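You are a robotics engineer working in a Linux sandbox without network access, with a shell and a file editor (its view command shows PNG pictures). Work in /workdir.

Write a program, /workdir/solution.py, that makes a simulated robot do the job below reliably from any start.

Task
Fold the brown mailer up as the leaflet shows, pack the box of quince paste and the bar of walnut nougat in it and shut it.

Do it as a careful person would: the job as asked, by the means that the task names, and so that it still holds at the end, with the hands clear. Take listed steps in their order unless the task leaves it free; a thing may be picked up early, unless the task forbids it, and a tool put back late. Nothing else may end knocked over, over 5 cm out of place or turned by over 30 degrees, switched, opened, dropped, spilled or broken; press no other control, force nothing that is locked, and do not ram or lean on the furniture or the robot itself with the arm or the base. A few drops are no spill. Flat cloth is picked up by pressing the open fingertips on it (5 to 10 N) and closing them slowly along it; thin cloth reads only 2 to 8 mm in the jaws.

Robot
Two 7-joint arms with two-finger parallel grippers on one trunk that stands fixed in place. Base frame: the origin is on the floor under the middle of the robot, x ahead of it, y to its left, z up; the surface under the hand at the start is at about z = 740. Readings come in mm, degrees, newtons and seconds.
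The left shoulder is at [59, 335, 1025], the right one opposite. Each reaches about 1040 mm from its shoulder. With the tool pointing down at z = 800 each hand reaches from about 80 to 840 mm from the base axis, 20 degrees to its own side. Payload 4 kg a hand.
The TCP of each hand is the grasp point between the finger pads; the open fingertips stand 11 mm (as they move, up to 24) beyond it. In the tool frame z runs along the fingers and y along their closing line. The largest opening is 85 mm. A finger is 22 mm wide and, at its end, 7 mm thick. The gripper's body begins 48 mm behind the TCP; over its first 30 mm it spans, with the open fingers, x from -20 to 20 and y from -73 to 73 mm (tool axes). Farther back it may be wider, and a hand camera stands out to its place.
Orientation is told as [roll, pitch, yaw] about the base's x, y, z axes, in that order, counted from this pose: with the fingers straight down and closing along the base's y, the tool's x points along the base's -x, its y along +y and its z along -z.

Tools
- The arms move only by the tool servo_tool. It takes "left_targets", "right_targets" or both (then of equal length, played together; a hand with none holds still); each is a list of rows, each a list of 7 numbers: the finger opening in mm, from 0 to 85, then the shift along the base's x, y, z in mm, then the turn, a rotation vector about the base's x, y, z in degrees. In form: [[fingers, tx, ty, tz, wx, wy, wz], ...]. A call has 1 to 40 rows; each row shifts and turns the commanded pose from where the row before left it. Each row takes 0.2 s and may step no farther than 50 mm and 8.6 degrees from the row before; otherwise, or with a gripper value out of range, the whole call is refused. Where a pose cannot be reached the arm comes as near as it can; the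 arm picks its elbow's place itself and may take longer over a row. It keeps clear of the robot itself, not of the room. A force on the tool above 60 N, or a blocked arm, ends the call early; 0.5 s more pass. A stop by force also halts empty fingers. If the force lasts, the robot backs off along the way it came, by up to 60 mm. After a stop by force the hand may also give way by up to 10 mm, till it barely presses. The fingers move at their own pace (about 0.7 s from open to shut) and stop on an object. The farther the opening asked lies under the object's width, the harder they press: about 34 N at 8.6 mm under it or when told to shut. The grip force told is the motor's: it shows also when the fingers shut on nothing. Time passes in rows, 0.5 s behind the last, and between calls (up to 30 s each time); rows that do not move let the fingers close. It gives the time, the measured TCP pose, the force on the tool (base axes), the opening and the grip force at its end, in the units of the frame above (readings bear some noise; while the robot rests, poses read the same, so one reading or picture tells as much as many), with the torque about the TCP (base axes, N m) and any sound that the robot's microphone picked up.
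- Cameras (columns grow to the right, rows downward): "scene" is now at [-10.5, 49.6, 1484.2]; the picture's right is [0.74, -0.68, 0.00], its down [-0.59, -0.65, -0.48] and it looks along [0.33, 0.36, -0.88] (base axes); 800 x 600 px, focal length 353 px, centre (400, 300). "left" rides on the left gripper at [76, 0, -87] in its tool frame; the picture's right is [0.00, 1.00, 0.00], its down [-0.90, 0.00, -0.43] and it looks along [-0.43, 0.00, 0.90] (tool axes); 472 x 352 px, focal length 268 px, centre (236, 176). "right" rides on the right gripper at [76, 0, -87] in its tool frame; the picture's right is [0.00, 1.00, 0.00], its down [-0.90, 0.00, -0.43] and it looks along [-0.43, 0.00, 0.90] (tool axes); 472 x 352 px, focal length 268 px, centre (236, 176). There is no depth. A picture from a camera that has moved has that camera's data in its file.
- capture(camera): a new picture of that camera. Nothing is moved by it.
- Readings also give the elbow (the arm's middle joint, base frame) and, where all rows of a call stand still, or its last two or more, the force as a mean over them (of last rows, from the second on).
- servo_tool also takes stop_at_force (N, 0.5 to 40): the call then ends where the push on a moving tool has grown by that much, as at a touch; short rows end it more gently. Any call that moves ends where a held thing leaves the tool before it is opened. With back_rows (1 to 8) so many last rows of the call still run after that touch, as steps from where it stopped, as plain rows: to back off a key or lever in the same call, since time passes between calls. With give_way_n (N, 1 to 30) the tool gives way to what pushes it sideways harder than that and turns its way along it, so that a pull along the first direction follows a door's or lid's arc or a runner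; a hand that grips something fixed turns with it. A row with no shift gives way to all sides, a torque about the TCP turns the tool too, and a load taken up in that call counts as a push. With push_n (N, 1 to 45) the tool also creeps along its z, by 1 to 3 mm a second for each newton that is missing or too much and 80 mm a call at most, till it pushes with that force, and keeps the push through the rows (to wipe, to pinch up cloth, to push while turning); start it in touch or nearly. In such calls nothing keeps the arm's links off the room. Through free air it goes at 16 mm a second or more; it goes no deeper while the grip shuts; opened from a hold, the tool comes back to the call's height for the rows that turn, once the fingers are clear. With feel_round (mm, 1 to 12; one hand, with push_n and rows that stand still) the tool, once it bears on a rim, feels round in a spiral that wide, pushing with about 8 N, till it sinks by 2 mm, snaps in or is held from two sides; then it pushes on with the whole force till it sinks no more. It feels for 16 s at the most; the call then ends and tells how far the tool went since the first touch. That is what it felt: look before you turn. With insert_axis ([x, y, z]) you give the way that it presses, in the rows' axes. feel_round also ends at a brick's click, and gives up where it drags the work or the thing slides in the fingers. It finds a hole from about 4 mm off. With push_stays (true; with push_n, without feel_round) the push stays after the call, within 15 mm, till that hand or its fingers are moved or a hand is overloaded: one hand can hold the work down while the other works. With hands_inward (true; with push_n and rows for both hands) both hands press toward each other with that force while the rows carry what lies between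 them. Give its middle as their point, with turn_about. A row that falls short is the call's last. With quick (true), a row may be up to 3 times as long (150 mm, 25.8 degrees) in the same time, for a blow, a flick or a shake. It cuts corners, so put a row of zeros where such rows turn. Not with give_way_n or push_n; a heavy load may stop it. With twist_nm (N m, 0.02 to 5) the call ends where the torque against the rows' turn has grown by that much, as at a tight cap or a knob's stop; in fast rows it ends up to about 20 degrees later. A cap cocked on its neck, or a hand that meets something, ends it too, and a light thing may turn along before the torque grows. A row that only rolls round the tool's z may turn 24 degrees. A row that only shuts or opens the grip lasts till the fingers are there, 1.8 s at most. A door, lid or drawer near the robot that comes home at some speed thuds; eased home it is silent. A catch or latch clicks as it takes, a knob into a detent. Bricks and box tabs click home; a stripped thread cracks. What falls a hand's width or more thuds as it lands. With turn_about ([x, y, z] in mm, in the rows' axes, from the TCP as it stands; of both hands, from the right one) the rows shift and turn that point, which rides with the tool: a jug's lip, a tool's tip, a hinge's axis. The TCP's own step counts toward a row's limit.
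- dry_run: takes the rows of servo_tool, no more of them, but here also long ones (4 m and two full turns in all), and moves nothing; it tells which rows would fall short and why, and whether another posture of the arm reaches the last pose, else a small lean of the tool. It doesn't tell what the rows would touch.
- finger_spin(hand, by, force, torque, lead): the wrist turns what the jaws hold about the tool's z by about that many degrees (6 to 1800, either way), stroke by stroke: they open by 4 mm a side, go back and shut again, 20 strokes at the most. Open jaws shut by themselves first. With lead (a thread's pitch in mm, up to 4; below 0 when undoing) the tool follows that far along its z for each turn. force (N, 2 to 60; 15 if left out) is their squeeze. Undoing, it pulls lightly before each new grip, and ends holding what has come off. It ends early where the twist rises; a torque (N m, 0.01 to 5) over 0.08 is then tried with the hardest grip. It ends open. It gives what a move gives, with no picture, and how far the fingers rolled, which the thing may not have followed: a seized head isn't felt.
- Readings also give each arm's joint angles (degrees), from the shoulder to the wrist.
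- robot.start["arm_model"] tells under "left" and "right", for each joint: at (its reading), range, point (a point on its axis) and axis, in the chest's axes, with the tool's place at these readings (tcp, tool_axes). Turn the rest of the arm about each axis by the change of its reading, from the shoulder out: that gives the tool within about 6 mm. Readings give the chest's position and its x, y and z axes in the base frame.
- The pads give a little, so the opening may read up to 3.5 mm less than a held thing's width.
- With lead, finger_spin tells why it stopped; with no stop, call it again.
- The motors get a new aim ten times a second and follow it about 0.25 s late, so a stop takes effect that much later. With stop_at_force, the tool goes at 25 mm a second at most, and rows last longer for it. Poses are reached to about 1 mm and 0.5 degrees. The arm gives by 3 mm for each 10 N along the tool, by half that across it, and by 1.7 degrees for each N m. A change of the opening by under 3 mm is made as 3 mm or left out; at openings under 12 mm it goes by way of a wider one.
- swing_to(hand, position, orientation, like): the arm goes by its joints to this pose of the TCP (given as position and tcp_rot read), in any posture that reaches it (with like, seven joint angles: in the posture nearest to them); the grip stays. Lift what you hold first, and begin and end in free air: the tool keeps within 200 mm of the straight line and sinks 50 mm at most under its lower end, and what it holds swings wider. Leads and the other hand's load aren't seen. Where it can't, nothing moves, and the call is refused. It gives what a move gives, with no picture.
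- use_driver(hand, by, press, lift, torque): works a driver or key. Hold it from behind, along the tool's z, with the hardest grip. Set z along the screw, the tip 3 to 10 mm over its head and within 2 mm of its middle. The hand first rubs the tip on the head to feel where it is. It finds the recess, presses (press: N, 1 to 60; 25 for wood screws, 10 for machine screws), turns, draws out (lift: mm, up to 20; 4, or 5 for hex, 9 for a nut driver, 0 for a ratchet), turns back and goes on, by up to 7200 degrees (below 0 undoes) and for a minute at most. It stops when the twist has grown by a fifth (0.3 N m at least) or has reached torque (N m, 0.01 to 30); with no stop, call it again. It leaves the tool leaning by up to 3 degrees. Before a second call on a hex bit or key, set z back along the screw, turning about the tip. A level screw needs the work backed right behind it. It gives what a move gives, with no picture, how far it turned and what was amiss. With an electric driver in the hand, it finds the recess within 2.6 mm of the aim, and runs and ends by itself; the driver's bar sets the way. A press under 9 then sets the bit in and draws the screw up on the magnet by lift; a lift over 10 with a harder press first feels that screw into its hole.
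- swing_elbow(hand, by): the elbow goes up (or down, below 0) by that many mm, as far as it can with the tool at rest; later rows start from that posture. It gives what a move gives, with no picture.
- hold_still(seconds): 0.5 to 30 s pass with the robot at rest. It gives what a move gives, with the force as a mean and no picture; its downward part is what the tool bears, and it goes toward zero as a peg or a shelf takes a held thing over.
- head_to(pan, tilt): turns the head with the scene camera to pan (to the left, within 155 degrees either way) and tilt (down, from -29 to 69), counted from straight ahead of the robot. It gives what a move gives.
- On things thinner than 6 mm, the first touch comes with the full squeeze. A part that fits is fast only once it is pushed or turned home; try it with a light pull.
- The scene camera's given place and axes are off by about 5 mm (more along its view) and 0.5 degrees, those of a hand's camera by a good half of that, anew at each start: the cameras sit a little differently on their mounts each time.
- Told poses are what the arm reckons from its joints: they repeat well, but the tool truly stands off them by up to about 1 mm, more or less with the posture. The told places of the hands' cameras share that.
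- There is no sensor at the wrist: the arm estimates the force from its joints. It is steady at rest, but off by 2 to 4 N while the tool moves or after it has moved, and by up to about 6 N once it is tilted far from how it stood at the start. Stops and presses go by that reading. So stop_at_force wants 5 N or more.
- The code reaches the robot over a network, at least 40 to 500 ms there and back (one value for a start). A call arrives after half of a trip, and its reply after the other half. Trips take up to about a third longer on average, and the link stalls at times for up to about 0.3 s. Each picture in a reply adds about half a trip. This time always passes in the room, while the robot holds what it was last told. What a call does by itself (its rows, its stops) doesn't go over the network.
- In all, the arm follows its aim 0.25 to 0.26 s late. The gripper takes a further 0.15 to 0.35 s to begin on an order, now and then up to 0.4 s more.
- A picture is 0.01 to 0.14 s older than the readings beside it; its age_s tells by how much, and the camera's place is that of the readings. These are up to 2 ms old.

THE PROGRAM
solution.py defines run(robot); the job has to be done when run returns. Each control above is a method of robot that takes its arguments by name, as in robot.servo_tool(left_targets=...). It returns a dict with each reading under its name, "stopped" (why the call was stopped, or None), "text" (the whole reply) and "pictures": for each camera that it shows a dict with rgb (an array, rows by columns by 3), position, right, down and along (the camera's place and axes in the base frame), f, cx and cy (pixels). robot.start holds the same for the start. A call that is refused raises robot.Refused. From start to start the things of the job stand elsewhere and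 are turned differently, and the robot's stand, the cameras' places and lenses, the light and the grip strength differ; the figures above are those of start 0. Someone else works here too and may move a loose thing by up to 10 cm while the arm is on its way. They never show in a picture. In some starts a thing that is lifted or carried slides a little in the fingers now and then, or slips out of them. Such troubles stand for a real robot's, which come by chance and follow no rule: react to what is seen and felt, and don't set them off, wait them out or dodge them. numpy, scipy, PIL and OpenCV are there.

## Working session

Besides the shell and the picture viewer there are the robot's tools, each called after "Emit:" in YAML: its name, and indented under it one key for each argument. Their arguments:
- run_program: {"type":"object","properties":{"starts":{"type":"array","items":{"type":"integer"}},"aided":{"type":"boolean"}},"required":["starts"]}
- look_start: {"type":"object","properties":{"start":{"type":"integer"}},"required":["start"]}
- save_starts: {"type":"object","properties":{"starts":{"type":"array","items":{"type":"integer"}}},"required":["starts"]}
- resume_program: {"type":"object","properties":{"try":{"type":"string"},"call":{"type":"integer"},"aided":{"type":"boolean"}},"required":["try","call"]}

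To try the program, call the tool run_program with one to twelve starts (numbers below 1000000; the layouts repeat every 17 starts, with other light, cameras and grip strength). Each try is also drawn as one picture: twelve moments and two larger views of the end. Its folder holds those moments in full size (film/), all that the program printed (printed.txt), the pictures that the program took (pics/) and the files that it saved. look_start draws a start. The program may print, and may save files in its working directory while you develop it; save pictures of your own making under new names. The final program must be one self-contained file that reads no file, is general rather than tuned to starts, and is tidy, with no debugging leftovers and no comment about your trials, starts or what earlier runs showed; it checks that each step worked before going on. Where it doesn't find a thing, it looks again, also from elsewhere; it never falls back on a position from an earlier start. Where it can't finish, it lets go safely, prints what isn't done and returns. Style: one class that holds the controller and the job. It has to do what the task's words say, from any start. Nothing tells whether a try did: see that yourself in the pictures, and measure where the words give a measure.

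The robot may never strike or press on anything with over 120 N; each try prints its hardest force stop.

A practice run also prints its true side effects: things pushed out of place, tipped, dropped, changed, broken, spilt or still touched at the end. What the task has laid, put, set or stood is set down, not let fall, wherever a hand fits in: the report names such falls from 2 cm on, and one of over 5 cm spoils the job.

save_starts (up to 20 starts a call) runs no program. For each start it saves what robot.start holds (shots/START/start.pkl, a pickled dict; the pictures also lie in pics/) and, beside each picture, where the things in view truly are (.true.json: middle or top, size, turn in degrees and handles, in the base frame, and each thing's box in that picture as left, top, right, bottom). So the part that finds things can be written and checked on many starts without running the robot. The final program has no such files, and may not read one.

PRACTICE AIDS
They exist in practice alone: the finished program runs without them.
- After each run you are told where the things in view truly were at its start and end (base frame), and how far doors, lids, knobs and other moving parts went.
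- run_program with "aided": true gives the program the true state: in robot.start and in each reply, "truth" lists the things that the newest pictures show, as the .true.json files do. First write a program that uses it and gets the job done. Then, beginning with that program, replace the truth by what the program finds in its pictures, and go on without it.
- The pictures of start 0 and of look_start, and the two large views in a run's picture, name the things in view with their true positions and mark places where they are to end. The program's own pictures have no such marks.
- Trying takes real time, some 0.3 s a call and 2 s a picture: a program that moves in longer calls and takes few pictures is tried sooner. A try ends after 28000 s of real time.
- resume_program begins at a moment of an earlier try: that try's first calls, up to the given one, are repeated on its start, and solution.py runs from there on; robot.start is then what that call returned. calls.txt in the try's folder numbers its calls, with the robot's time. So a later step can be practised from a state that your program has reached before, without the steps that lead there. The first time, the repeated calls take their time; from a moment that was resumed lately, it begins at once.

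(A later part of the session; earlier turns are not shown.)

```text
truly, at the end (base frame, mm): brown mailer middle [495.0, 242.0, 741.0], turned -90.0 degrees; box of quince paste middle [833.0, 53.0, 753.0], turned 174.0 degrees; brown mailer inside top [499.0, 242.0, 743.0], turned -90.0 degrees; bar of walnut nougat middle [709.0, 53.0, 753.0], turned -175.0 degrees; brown mailer tuck flap middle [607.0, 242.0, 934.0], turned to 0.1 degrees (shut 90.0, open 0.0); brown mailer lid middle [574.0, 242.0, 857.0], turned to -21.8 degrees (shut 90.0, open 0.0); brown mailer left lid wing middle [575.0, 348.0, 857.0], turned to -1.4 degrees (shut 90.0, open 0.0); brown mailer right lid wing middle [575.0, 136.0, 857.0], turned to -1.0 degrees (shut 90.0, open 0.0); brown mailer right wall top middle [495.0, 152.0, 807.0], turned to 89.3 degrees (shut 90.0, open 0.0); brown mailer left back ear middle [527.0, 337.0, 773.0], turned to 78.8 degrees (shut 90.0, open 0.0); brown mailer back wall middle [552.0, 242.0, 774.0], turned to 88.8 degrees (shut 90.0, open 0.0); brown mailer left front ear middle [460.0, 343.0, 773.0], turned to 63.7 degrees (shut 90.0, open 0.0); brown mailer front wall middle [438.0, 242.0, 774.0], turned to 89.3 degrees (shut 90.0, open 0.0); brown mailer left inner wall middle [495.0, 413.0, 778.0], turned to 72.8 degrees (shut 90.0, open 0.0); brown mailer right inner wall middle [495.0, 156.0, 775.0], turned to 90.1 degrees (shut 90.0, open 0.0); brown mailer right outer wall middle [495.0, 148.0, 774.0], turned to 89.6 degrees (shut 90.0, open 0.0)
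truly, parts that move: brown mailer back wall turns from 90 (shut) to 0 (open) degrees: -0 at the start, -0 to 143.6 on the way, 88.8 at the end; brown mailer right back ear turns from 90 (shut) to 0 (open) degrees: 0 at the start, -17.3 to 149.8 on the way, 89.5 at the end; brown mailer right outer wall turns from 90 (shut) to 0 (open) degrees: -0 at the start, -0 to 97.8 on the way, 89.6 at the end; brown mailer lid turns from 90 (shut) to 0 (open) degrees: -0 at the start, -53.1 to 40.6 on the way, -21.8 at the end; brown mailer front wall turns from 90 (shut) to 0 (open) degrees: 0 at the start, 0 to 149.5 on the way, 89.3 at the end; brown mailer right wall top turns from 90 (shut) to 0 (open) degrees: 0 at the start, 0 to 93.5 on the way, 89.3 at the end; brown mailer left back ear turns from 90 (shut) to 0 (open) degrees: 0 at the start, -17.3 to 148.1 on the way, 78.8 at the end; brown mailer right lid wing turns from 90 (shut) to 0 (open) degrees: 0 at the start, -1.2 to 0 on the way, -1 at the end
[12] spots | d(-0,4,-0) (250.0,-26.0,403.0,245.0,0.0)
[57] calibrated | d(-0.0,2.1,0.2) (1.5,-1.7,2.8,-0.1,-0.2,0.0)
[67] slipped | d(3,2,0) 
A try to lock the left wall broke off: the wall is not between the jaws
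[264] RETRY lock the left wall
A try to lock the left wall broke off: the wall is not between the jaws
[303] FIX lI6/67
[303] RETRY lock the left wall
A try to lock the left wall broke off: the wall is not between the jaws
[341] FIX lI22/73
Giving up: could not lock the left wall. Not done: fold up the walls, pack the sweets, shut the mailer, put the tray back.

start 345: the program ran to its end; ended at 1194 s after 415 calls; force stops 0; side effects: none; picture: runs/112_start345/film.png
truly, at the start (base frame, mm): brown mailer middle [368.0, 281.0, 741.0], turned -101.0 degrees; box of quince paste middle [404.0, -133.0, 753.0], turned -89.0 degrees; brown mailer inside top [372.0, 280.0, 743.0], turned -101.0 degrees; bar of walnut nougat middle [418.0, -256.0, 753.0], turned -78.0 degrees; brown mailer back wall middle [456.0, 264.0, 741.0], turned to -0.0 degrees (shut 90.0, open 0.0); brown mailer lid middle [542.0, 248.0, 741.0], turned to -0.0 degrees (shut 90.0, open 0.0); walnut sweets tray middle [412.0, -201.0, 746.0], turned -173.0 degrees; brown mailer left back ear middle [476.0, 377.0, 741.0], turned to 0.0 degrees (shut 90.0, open 0.0); brown mailer left lid wing middle [562.0, 352.0, 741.0], turned to 0.0 degrees (shut 90.0, open 0.0); brown mailer right back ear middle [433.0, 152.0, 741.0], turned to 0.0 degrees (shut 90.0, open 0.0); brown mailer left outer wall middle [392.0, 405.0, 741.0], turned to -0.0 degrees (shut 90.0, open 0.0); brown mailer right lid wing middle [522.0, 143.0, 741.0], turned to 0.0 degrees (shut 90.0, open 0.0); brown mailer tuck flap middle [624.0, 232.0, 741.0], turned to -0.0 degrees (shut 90.0, open 0.0); brown mailer right outer wall middle [344.0, 157.0, 741.0], turned to -0.0 degrees (shut 90.0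, open 0.0); brown mailer left wall top middle [399.0, 440.0, 741.0], turned to 0.0 degrees (shut 90.0, open 0.0); brown mailer front wall middle [281.0, 298.0, 741.0], turned to 0.0 degrees (shut 90.0, open 0.0)
truly, at the end (base frame, mm): walnut sweets tray middle [411.0, -199.0, 746.0], turned -174.0 degrees; brown mailer right wall top middle [498.0, 151.0, 806.0], turned to 90.9 degrees (shut 90.0, open 0.0); brown mailer right outer wall middle [498.0, 147.0, 774.0], turned to 89.6 degrees (shut 90.0, open 0.0); brown mailer right lid wing middle [500.0, 160.0, 780.0], turned to 94.0 degrees (shut 90.0, open 0.0)
truly, parts that move: brown mailer back wall turns from 90 (shut) to 0 (open) degrees: -0 at the start, -0 to 144.5 on the way, 91.1 at the end; brown mailer lid turns from 90 (shut) to 0 (open) degrees: -0 at the start, -54.7 to 91.4 on the way, 91.3 at the end; brown mailer left back ear turns from 90 (shut) to 0 (open) degrees: 0 at the start, -19.8 to 149.5 on the way, 89.5 at the end; brown mailer left lid wing turns from 90 (shut) to 0 (open) degrees: 0 at the start, -5.4 to 172 on the way, 93.4 at the end; brown mailer right back ear turns from 90 (shut) to 0 (open) degrees: 0 at the start, -19.8 to 152 on the way, 89.5 at the end; brown mailer left outer wall turns from 90 (shut) to 0 (open) degrees: -0 at the start, -0 to 90.4 on the way, 89.6 at the end; brown mailer right lid wing turns from 90 (shut) to 0 (open) degrees: 0 at the start, -4.2 to 172 on the way, 94 at the end; brown mailer tuck flap turns from 90 (shut) to 0 (open) degrees: -0 at the start, -4 to 115.2 on the way, 88.3 at the end
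[12] spots | d(-2,-2,-0) (202.0,-806.0,345.0,245.0,0.0)
[39] calibrated | d(-0.0,-0.8,-0.2) (0.2,-3.1,-1.2,-0.5,-0.2,0.2)
[278] FIX nougat None
The mailer is folded up, packed and shut.

start 328: the program ran to its end; ended at 1153 s after 418 calls; force stops 0; side effects: none; picture: runs/112_start328/film.png
truly, at the start (base frame, mm): brown mailer middle [368.0, 281.0, 741.0], turned -101.0 degrees; box of quince paste middle [404.0, -133.0, 753.0], turned -89.0 degrees; brown mailer inside top [372.0, 280.0, 743.0], turned -101.0 degrees; bar of walnut nougat middle [418.0, -256.0, 753.0], turned -78.0 degrees; brown mailer left back ear middle [476.0, 378.0, 741.0], turned to 0.0 degrees (shut 90.0, open 0.0); walnut sweets tray middle [412.0, -200.0, 746.0], turned -173.0 degrees; brown mailer left outer wall middle [392.0, 405.0, 741.0], turned to -0.0 degrees (shut 90.0, open 0.0); brown mailer left lid wing middle [562.0, 352.0, 741.0], turned to 0.0 degrees (shut 90.0, open 0.0); brown mailer left wall top middle [399.0, 440.0, 741.0], turned to 0.0 degrees (shut 90.0, open 0.0); brown mailer back wall middle [456.0, 264.0, 741.0], turned to -0.0 degrees (shut 90.0, open 0.0); brown mailer left inner wall middle [406.0, 475.0, 741.0], turned to 0.0 degrees (shut 90.0, open 0.0); brown mailer lid middle [541.0, 248.0, 741.0], turned to -0.0 degrees (shut 90.0, open 0.0); brown mailer left front ear middle [304.0, 411.0, 741.0], turned to -0.0 degrees (shut 90.0, open 0.0); brown mailer right inner wall middle [331.0, 88.0, 741.0], turned to 0.0 degrees (shut 90.0, open 0.0); brown mailer front wall middle [281.0, 298.0, 741.0], turned to 0.0 degrees (shut 90.0, open 0.0); brown mailer tuck flap middle [624.0, 232.0, 741.0], turned to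 -0.0 degrees (shut 90.0, open 0.0)
truly, at the end (base frame, mm): walnut sweets tray middle [411.0, -201.0, 746.0], turned -174.0 degrees; brown mailer right wall top middle [500.0, 148.0, 807.0], turned to 89.7 degrees (shut 90.0, open 0.0); brown mailer right outer wall middle [500.0, 144.0, 774.0], turned to 89.6 degrees (shut 90.0, open 0.0); brown mailer right lid wing middle [502.0, 157.0, 780.0], turned to 93.3 degrees (shut 90.0, open 0.0)
truly, parts that move: brown mailer left back ear turns from 90 (shut) to 0 (open) degrees: 0 at the start, -19.1 to 150.9 on the way, 89.5 at the end; brown mailer left outer wall turns from 90 (shut) to 0 (open) degrees: -0 at the start, -0 to 90.5 on the way, 89.6 at the end; brown mailer left lid wing turns from 90 (shut) to 0 (open) degrees: 0 at the start, -4.2 to 172 on the way, 93.6 at the end; brown mailer left wall top turns from 90 (shut) to 0 (open) degrees: 0 at the start, 0 to 94.1 on the way, 89.9 at the end; brown mailer back wall turns from 90 (shut) to 0 (open) degrees: -0 at the start, -0 to 144.3 on the way, 90.9 at the end; brown mailer left inner wall turns from 90 (shut) to 0 (open) degrees: 0 at the start, 0 to 133.3 on the way, 89.5 at the end; brown mailer lid turns from 90 (shut) to 0 (open) degrees: -0 at the start, -54.5 to 91.5 on the way, 91.5 at the end; brown mailer left front ear turns from 90 (shut) to 0 (open) degrees: -0 at the start, -35.3 to 159.4 on the way, 89.5 at the end
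[12] spots | d(-1,-0,-0) (202.0,-806.0,345.0,245.0,0.0)
[38] calibrated | d(-0.2,0.5,0.5) (1.3,-3.3,-1.4,-0.5,-0.1,-0.2)
[60] FIX lfe-7/-21
[117] FIX lbe46/77 lfe10/82
[280] FIX nougat None
[298] FIX nougat (1,10,182)
[331] FIX (-5.8,0.6,7.3) L-40/-16
The mailer is folded up, packed and shut.

start 331: the program ran to its end; ended at 988 s after 341 calls; force stops 1, the hardest at 60 N; side effects: gift tray was pushed out of place; picture: runs/112_start331/film.png
truly, at the start (base frame, mm): brown mailer middle [438.0, 686.0, 741.0], turned -93.0 degrees; box of quince paste middle [569.0, 423.0, 753.0], turned -93.0 degrees; brown mailer inside top [442.0, 686.0, 743.0], turned -93.0 degrees; bar of walnut nougat middle [576.0, 299.0, 753.0], turned -82.0 degrees; brown mailer right wall top middle [431.0, 524.0, 741.0], turned to 0.0 degrees (shut 90.0, open 0.0); brown mailer right inner wall middle [429.0, 489.0, 741.0], turned to 0.0 degrees (shut 90.0, open 0.0); brown mailer right back ear middle [520.0, 567.0, 741.0], turned to 0.0 degrees (shut 90.0, open 0.0); brown mailer right outer wall middle [432.0, 560.0, 741.0], turned to -0.0 degrees (shut 90.0, open 0.0); brown mailer right lid wing middle [610.0, 571.0, 741.0], turned to 0.0 degrees (shut 90.0, open 0.0); brown mailer right front ear middle [345.0, 575.0, 741.0], turned to -0.0 degrees (shut 90.0, open 0.0); walnut sweets tray middle [573.0, 355.0, 746.0], turned -177.0 degrees; brown mailer back wall middle [528.0, 682.0, 741.0], turned to -0.0 degrees (shut 90.0, open 0.0); brown mailer lid middle [615.0, 677.0, 741.0], turned to -0.0 degrees (shut 90.0, open 0.0); brown mailer front wall middle [350.0, 690.0, 741.0], turned to 0.0 degrees (shut 90.0, open 0.0); brown mailer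 tuck flap middle [698.0, 673.0, 741.0], turned to -0.0 degrees (shut 90.0, open 0.0); brown mailer left back ear middle [532.0, 796.0, 741.0], turned to 0.0 degrees (shut 90.0, open 0.0)
truly, at the end (base frame, mm): brown mailer middle [493.0, 242.0, 741.0], turned -90.0 degrees; box of quince paste middle [703.0, 57.0, 753.0], turned -6.0 degrees; brown mailer inside top [497.0, 242.0, 743.0], turned -90.0 degrees; bar of walnut nougat middle [826.0, 57.0, 753.0], turned 5.0 degrees; brown mailer tuck flap middle [603.0, 242.0, 935.0], turned to 1.0 degrees (shut 90.0, open 0.0); brown mailer lid middle [572.0, 242.0, 857.0], turned to -20.6 degrees (shut 90.0, open 0.0); brown mailer left lid wing middle [572.0, 348.0, 857.0], turned to -1.4 degrees (shut 90.0, open 0.0); brown mailer right lid wing middle [572.0, 136.0, 857.0], turned to -0.8 degrees (shut 90.0, open 0.0); brown mailer right wall top middle [493.0, 152.0, 807.0], turned to 90.1 degrees (shut 90.0, open 0.0); brown mailer left back ear middle [526.0, 338.0, 773.0], turned to 75.6 degrees (shut 90.0, open 0.0); brown mailer back wall middle [550.0, 242.0, 774.0], turned to 88.6 degrees (shut 90.0, open 0.0); brown mailer left front ear middle [459.0, 344.0, 772.0], turned to 61.8 degrees (shut 90.0, open 0.0); brown mailer front wall middle [437.0, 242.0, 774.0], turned to 90.4 degrees (shut 90.0, open 0.0); brown mailer left inner wall middle [493.0, 415.0, 774.0], turned to 72.6 degrees (shut 90.0, open 0.0); brown mailer right inner wall middle [493.0, 156.0, 775.0], turned to 89.3 degrees (shut 90.0, open 0.0); brown mailer right back ear middle [525.0, 152.0, 773.0], turned to 89.5 degrees (shut 90.0, open 0.0)
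truly, parts that move: brown mailer right wall top turns from 90 (shut) to 0 (open) degrees: 0 at the start, 0 to 93.6 on the way, 90.1 at the end; brown mailer right inner wall turns from 90 (shut) to 0 (open) degrees: 0 at the start, 0 to 123.8 on the way, 89.3 at the end; brown mailer right back ear turns from 90 (shut) to 0 (open) degrees: 0 at the start, -24.2 to 150.9 on the way, 89.5 at the end; brown mailer right outer wall turns from 90 (shut) to 0 (open) degrees: -0 at the start, -0 to 97.6 on the way, 89.6 at the end; brown mailer right lid wing turns from 90 (shut) to 0 (open) degrees: 0 at the start, -3 to 1 on the way, -0.8 at the end; brown mailer right front ear turns from 90 (shut) to 0 (open) degrees: -0 at the start, -37.7 to 157.1 on the way, 89.5 at the end; brown mailer back wall turns from 90 (shut) to 0 (open) degrees: -0 at the start, -0 to 146.3 on the way, 88.6 at the end; brown mailer lid turns from 90 (shut) to 0 (open) degrees: -0 at the start, -56.7 to 47.7 on the way, -20.6 at the end
[11] spots | d(3,-2,0) (250.0,-18.0,403.0,245.0,0.0)
[56] calibrated | d(-0.3,0.3,0.0) (2.4,-3.7,0.7,-0.4,0.1,0.1)
[78] FIX F27/79 lfe-1/-20
[133] FIX lfe-19/80 F100/74
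[140] fold_ear:951 r(111.0,-122.0,15.6) F(0,1,-1) g0.0/23.5 | d(2,-1,2) B69 rbe-10 !!stopped in row 8 (left hand): the force on the tool passed its limit at 60 N (the readings
A try to fold the right ears broke off: stopped in row 8 (left hand): the force on the tool passed its limit at 60 N (the readings are from after the stop); the commanded pose is now the measured one
[152] FIX rfe76/-20
[152] RETRY fold the right ears
A try to lock the left wall broke off: the wall is not between the jaws
[273] RETRY lock the left wall
A try to lock the left wall broke off: the wall is not between the jaws
[305] FIX lI5/67
[305] RETRY lock the left wall
A try to lock the left wall broke off: the wall is not between the jaws
[338] FIX lI21/73
Giving up: could not lock the left wall. Not done: fold up the walls, pack the sweets, shut the mailer, put the tray back.

start 348: the program ran to its end; ended at 969 s after 321 calls; force stops 0; side effects: gift tray was pushed out of place; picture: runs/112_start348/film.png
truly, at the start (base frame, mm): brown mailer middle [438.0, 686.0, 741.0], turned -93.0 degrees; box of quince paste middle [569.0, 423.0, 753.0], turned -93.0 degrees; brown mailer inside top [442.0, 686.0, 743.0], turned -93.0 degrees; bar of walnut nougat middle [576.0, 299.0, 753.0], turned -82.0 degrees; brown mailer right back ear middle [520.0, 567.0, 741.0], turned to 0.0 degrees (shut 90.0, open 0.0); brown mailer right outer wall middle [432.0, 560.0, 741.0], turned to -0.0 degrees (shut 90.0, open 0.0); brown mailer right wall top middle [431.0, 524.0, 741.0], turned to 0.0 degrees (shut 90.0, open 0.0); brown mailer right lid wing middle [610.0, 571.0, 741.0], turned to 0.0 degrees (shut 90.0, open 0.0); brown mailer right inner wall middle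 [429.0, 489.0, 741.0], turned to 0.0 degrees (shut 90.0, open 0.0); brown mailer back wall middle [528.0, 682.0, 741.0], turned to -0.0 degrees (shut 90.0, open 0.0); brown mailer lid middle [615.0, 677.0, 741.0], turned to -0.0 degrees (shut 90.0, open 0.0); brown mailer right front ear middle [345.0, 575.0, 741.0], turned to -0.0 degrees (shut 90.0, open 0.0); walnut sweets tray middle [573.0, 355.0, 746.0], turned -177.0 degrees; brown mailer front wall middle [350.0, 690.0, 741.0], turned to 0.0 degrees (shut 90.0, open 0.0); brown mailer tuck flap middle [698.0, 673.0, 741.0], turned to -0.0 degrees (shut 90.0, open 0.0); brown mailer left back ear middle [532.0, 796.0, 741.0], turned to 0.0 degrees (shut 90.0, open 0.0)
truly, at the end (base frame, mm): brown mailer middle [493.0, 242.0, 741.0], turned -90.0 degrees; box of quince paste middle [697.0, 54.0, 753.0], turned -6.0 degrees; brown mailer inside top [497.0, 242.0, 743.0], turned -90.0 degrees; bar of walnut nougat middle [821.0, 55.0, 753.0], turned 5.0 degrees; brown mailer tuck flap middle [603.0, 242.0, 935.0], turned to 1.1 degrees (shut 90.0, open 0.0); brown mailer lid middle [573.0, 242.0, 857.0], turned to -19.8 degrees (shut 90.0, open 0.0); brown mailer left lid wing middle [573.0, 348.0, 857.0], turned to -1.4 degrees (shut 90.0, open 0.0); brown mailer right lid wing middle [573.0, 136.0, 858.0], turned to -0.3 degrees (shut 90.0, open 0.0); brown mailer right wall top middle [493.0, 152.0, 807.0], turned to 88.5 degrees (shut 90.0, open 0.0); brown mailer left back ear middle [527.0, 338.0, 773.0], turned to 75.4 degrees (shut 90.0, open 0.0); brown mailer back wall middle [551.0, 242.0, 774.0], turned to 87.9 degrees (shut 90.0, open 0.0); brown mailer left front ear middle [461.0, 339.0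, 772.0], turned to 73.0 degrees (shut 90.0, open 0.0); brown mailer front wall middle [437.0, 242.0, 774.0], turned to 90.6 degrees (shut 90.0, open 0.0); brown mailer left inner wall middle [493.0, 408.0, 784.0], turned to 71.4 degrees (shut 90.0, open 0.0); brown mailer right inner wall middle [493.0, 155.0, 775.0], turned to 90.9 degrees (shut 90.0, open 0.0); brown mailer right back ear middle [526.0, 152.0, 774.0], turned to 89.5 degrees (shut 90.0, open 0.0)
truly, parts that move: brown mailer right back ear turns from 90 (shut) to 0 (open) degrees: 0 at the start, -16.1 to 155.4 on the way, 89.5 at the end; brown mailer right outer wall turns from 90 (shut) to 0 (open) degrees: -0 at the start, -0 to 99.4 on the way, 89.6 at the end; brown mailer right wall top turns from 90 (shut) to 0 (open) degrees: 0 at the start, 0 to 92.6 on the way, 88.5 at the end; brown mailer right lid wing turns from 90 (shut) to 0 (open) degrees: 0 at the start, -0.5 to 0.1 on the way, -0.3 at the end; brown mailer right inner wall turns from 90 (shut) to 0 (open) degrees: 0 at the start, 0 to 122.3 on the way, 90.9 at the end; brown mailer back wall turns from 90 (shut) to 0 (open) degrees: -0 at the start, -0 to 143.2 on the way, 87.9 at the end; brown mailer lid turns from 90 (shut) to 0 (open) degrees: -0 at the start, -52.8 to 42.2 on the way, -19.8 at the end; brown mailer right front ear turns from 90 (shut) to 0 (open) degrees: -0 at the start, -34.2 to 159.8 on the way, 89.5 at the end
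[7] FIX blank [ 704. -656. -180.]
[11] spots | d(-0,4,-0) (250.0,-26.0,403.0,245.0,0.0)
[56] calibrated | d(-0.0,-0.6,0.2) (-1.1,-6.2,-1.2,-0.1,0.1,-0.2)
[78] FIX lfe-7/-19
[135] FIX lfe-13/82 F86/73
A try to lock the left wall broke off: the wall is not between the jaws
[254] FIX lI15/65
[254] RETRY lock the left wall
A try to lock the left wall broke off: the wall is not between the jaws
[286] FIX lI20/69
[286] RETRY lock the left wall
A try to lock the left wall broke off: the wall is not between the jaws
[318] FIX lI21/71
Giving up: could not lock the left wall. Not done: fold up the walls, pack the sweets, shut the mailer, put the tray back.

start 323: the program ran to its end; ended at 1037 s after 348 calls; force stops 0; side effects: gift tray was pushed out of place; picture: runs/112_start323/film.png
truly, at the start (base frame, mm): brown mailer middle [446.0, 616.0, 741.0], turned -103.0 degrees; box of quince paste middle [531.0, 228.0, 753.0], turned 169.0 degrees; brown mailer inside top [450.0, 616.0, 743.0], turned -103.0 degrees; bar of walnut nougat middle [407.0, 239.0, 753.0], turned 180.0 degrees; brown mailer right outer wall middle [418.0, 494.0, 741.0], turned to -0.0 degrees (shut 90.0, open 0.0); brown mailer right wall top middle [409.0, 459.0, 741.0], turned to 0.0 degrees (shut 90.0, open 0.0); brown mailer right inner wall middle [401.0, 424.0, 741.0], turned to 0.0 degrees (shut 90.0, open 0.0); brown mailer right front ear middle [335.0, 524.0, 741.0], turned to -0.0 degrees (shut 90.0, open 0.0); brown mailer right back ear middle [505.0, 485.0, 741.0], turned to 0.0 degrees (shut 90.0, open 0.0); brown mailer front wall middle [360.0, 637.0, 741.0], turned to 0.0 degrees (shut 90.0, open 0.0); brown mailer back wall middle [533.0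, 596.0, 741.0], turned to -0.0 degrees (shut 90.0, open 0.0); brown mailer right lid wing middle [594.0, 473.0, 741.0], turned to 0.0 degrees (shut 90.0, open 0.0); brown mailer lid middle [618.0, 576.0, 741.0], turned to -0.0 degrees (shut 90.0, open 0.0); brown mailer left outer wall middle [475.0, 739.0, 741.0], turned to -0.0 degrees (shut 90.0, open 0.0); brown mailer left front ear middle [387.0, 748.0, 741.0], turned to -0.0 degrees (shut 90.0, open 0.0); brown mailer left back ear middle [558.0, 708.0, 741.0], turned to 0.0 degrees (shut 90.0, open 0.0)
truly, at the end (base frame, mm): brown mailer middle [492.0, 241.0, 741.0], turned -90.0 degrees; box of quince paste middle [835.0, 52.0, 753.0], turned 174.0 degrees; brown mailer inside top [496.0, 241.0, 743.0], turned -90.0 degrees; bar of walnut nougat middle [711.0, 53.0, 753.0], turned -175.0 degrees; brown mailer tuck flap middle [602.0, 241.0, 935.0], turned to 0.4 degrees (shut 90.0, open 0.0); brown mailer lid middle [571.0, 241.0, 857.0], turned to -20.2 degrees (shut 90.0, open 0.0); brown mailer left lid wing middle [571.0, 347.0, 857.0], turned to -1.4 degrees (shut 90.0, open 0.0); brown mailer right lid wing middle [572.0, 135.0, 857.0], turned to -1.0 degrees (shut 90.0, open 0.0); brown mailer right wall top middle [492.0, 151.0, 807.0], turned to 89.6 degrees (shut 90.0, open 0.0); brown mailer left back ear middle [525.0, 337.0, 773.0], turned to 75.4 degrees (shut 90.0, open 0.0); brown mailer back wall middle [549.0, 241.0, 774.0], turned to 88.1 degrees (shut 90.0, open 0.0); brown mailer left front ear middle [460.0, 333.0, 772.0], turned to 84.4 degrees (shut 90.0, open 0.0); brown mailer front wall middle [435.0, 241.0, 774.0], turned to 90.6 degrees (shut 90.0, open 0.0); brown mailer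 left inner wall middle [491.0, 413.0, 774.0], turned to 72.3 degrees (shut 90.0, open 0.0); brown mailer right inner wall middle [492.0, 155.0, 775.0], turned to 89.8 degrees (shut 90.0, open 0.0); brown mailer right back ear middle [524.0, 151.0, 773.0], turned to 89.5 degrees (shut 90.0, open 0.0)
truly, parts that move: brown mailer right outer wall turns from 90 (shut) to 0 (open) degrees: -0 at the start, -0 to 98.8 on the way, 89.6 at the end; brown mailer right wall top turns from 90 (shut) to 0 (open) degrees: 0 at the start, 0 to 94 on the way, 89.6 at the end; brown mailer right inner wall turns from 90 (shut) to 0 (open) degrees: 0 at the start, 0 to 121.9 on the way, 89.8 at the end; brown mailer right front ear turns from 90 (shut) to 0 (open) degrees: -0 at the start, -30.4 to 162.3 on the way, 89.5 at the end; brown mailer right back ear turns from 90 (shut) to 0 (open) degrees: 0 at the start, -17.6 to 148.8 on the way, 89.5 at the end; brown mailer front wall turns from 90 (shut) to 0 (open) degrees: 0 at the start, 0 to 148.4 on the way, 90.6 at the end; brown mailer back wall turns from 90 (shut) to 0 (open) degrees: -0 at the start, -0 to 143.6 on the way, 88.1 at the end; brown mailer right lid wing turns from 90 (shut) to 0 (open) degrees: 0 at the start, -4.6 to 0.1 on the way, -1 at the end
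[11] spots | d(3,2,0) (250.0,-22.0,403.0,241.0,0.0)
[55] calibrated | d(0.4,-0.1,-0.7) (1.3,-4.4,-0.4,-0.3,0.3,-0.3)
A try to lock the left wall broke off: the wall is not between the jaws
[268] RETRY lock the left wall
A try to lock the left wall broke off: the wall is not between the jaws
[306] FIX lI5/66
[306] RETRY lock the left wall
A try to lock the left wall broke off: the wall is not between the jaws
[345] FIX lI21/72
Giving up: could not lock the left wall. Not done: fold up the walls, pack the sweets, shut the mailer, put the tray back.

start 347: the program ran to its end; ended at 1249 s after 477 calls; force stops 0; side effects: none; picture: runs/112_start347/film.png
truly, at the start (base frame, mm): brown mailer middle [412.0, 690.0, 741.0], turned -69.0 degrees; box of quince paste middle [399.0, 272.0, 753.0], turned -27.0 degrees; brown mailer inside top [416.0, 691.0, 743.0], turned -69.0 degrees; bar of walnut nougat middle [515.0, 228.0, 753.0], turned -16.0 degrees; brown mailer right wall top middle [470.0, 539.0, 741.0], turned to 0.0 degrees (shut 90.0, open 0.0); brown mailer right inner wall middle [482.0, 506.0, 741.0], turned to 0.0 degrees (shut 90.0, open 0.0); brown mailer right outer wall middle [457.0, 572.0, 741.0], turned to -0.0 degrees (shut 90.0, open 0.0); brown mailer right back ear middle [535.0, 614.0, 741.0], turned to 0.0 degrees (shut 90.0, open 0.0); brown mailer right lid wing middle [615.0, 654.0, 741.0], turned to 0.0 degrees (shut 90.0, open 0.0); brown mailer right front ear middle [371.0, 551.0, 741.0], turned to -0.0 degrees (shut 90.0, open 0.0); brown mailer back wall middle [495.0, 722.0, 741.0], turned to -0.0 degrees (shut 90.0, open 0.0); brown mailer lid middle [577.0, 753.0, 741.0], turned to -0.0 degrees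 (shut 90.0, open 0.0); brown mailer front wall middle [329.0, 658.0, 741.0], turned to 0.0 degrees (shut 90.0, open 0.0); walnut sweets tray middle [462.0, 248.0, 746.0], turned -111.0 degrees; mailer leaflet middle [856.0, 506.0, 873.0], turned -85.0 degrees; brown mailer tuck flap middle [655.0, 783.0, 741.0], turned to -0.0 degrees (shut 90.0, open 0.0)
truly, at the end (base frame, mm): walnut sweets tray middle [465.0, 249.0, 746.0], turned -111.0 degrees; brown mailer right wall top middle [499.0, 430.0, 807.0], turned to 87.6 degrees (shut 90.0, open 0.0); brown mailer right outer wall middle [499.0, 427.0, 774.0], turned to 89.6 degrees (shut 90.0, open 0.0); brown mailer right lid wing middle [500.0, 438.0, 782.0], turned to 89.2 degrees (shut 90.0, open 0.0); brown mailer lid middle [499.0, 520.0, 806.0], turned to 89.7 degrees (shut 90.0, open 0.0); brown mailer tuck flap middle [444.0, 519.0, 776.0], turned to 89.9 degrees (shut 90.0, open 0.0); brown mailer front wall middle [441.0, 519.0, 774.0], turned to 89.4 degrees (shut 90.0, open 0.0); brown mailer back wall middle [554.0, 521.0, 774.0], turned to 90.8 degrees (shut 90.0, open 0.0); brown mailer left wall top middle [497.0, 610.0, 806.0], turned to 90.8 degrees (shut 90.0, open 0.0); brown mailer left inner wall middle [497.0, 607.0, 774.0], turned to 88.6 degrees (shut 90.0, open 0.0); brown mailer left outer wall middle [497.0, 614.0, 774.0], turned to 89.6 degrees (shut 90.0, open 0.0)
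truly, parts that move: brown mailer right wall top turns from 90 (shut) to 0 (open) degrees: 0 at the start, 0 to 93.6 on the way, 87.6 at the end; brown mailer right inner wall turns from 90 (shut) to 0 (open) degrees: 0 at the start, 0 to 124.4 on the way, 91.8 at the end; brown mailer right outer wall turns from 90 (shut) to 0 (open) degrees: -0 at the start, -0 to 98.9 on the way, 89.6 at the end; brown mailer right back ear turns from 90 (shut) to 0 (open) degrees: 0 at the start, -15.1 to 150.8 on the way, 89.5 at the end; brown mailer right lid wing turns from 90 (shut) to 0 (open) degrees: 0 at the start, -2.5 to 172 on the way, 89.2 at the end; brown mailer right front ear turns from 90 (shut) to 0 (open) degrees: -0 at the start, -38.4 to 161.3 on the way, 89.5 at the end; brown mailer back wall turns from 90 (shut) to 0 (open) degrees: -0 at the start, -0 to 142.6 on the way, 90.8 at the end; brown mailer lid turns from 90 (shut) to 0 (open) degrees: -0 at the start, -51.8 to 91.5 on the way, 89.7 at the end
[12] spots | d(3,-4,-0) (250.0,-14.0,403.0,241.0,0.0)
[56] calibrated | d(1.0,-1.3,-0.0) (0.4,-1.0,-1.9,-0.6,-0.0,0.0)
[308] FIX nougat None
[322] take:1172 l(-2.0,-187.7,21.4) F(-1,-0,-0) g30.3/0.2 | d(0,-1,-0) rI87 lI86 !!stopped in row 1 (left hand): the held thing left the tool; the commanded pose is now the 
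A try to pack the bar of walnut nougat broke off: stopped in row 1 (left hand): the held thing left the tool; the commanded pose is now the measured one
[332] FIX nougat None
The mailer is folded up, packed and shut.
```

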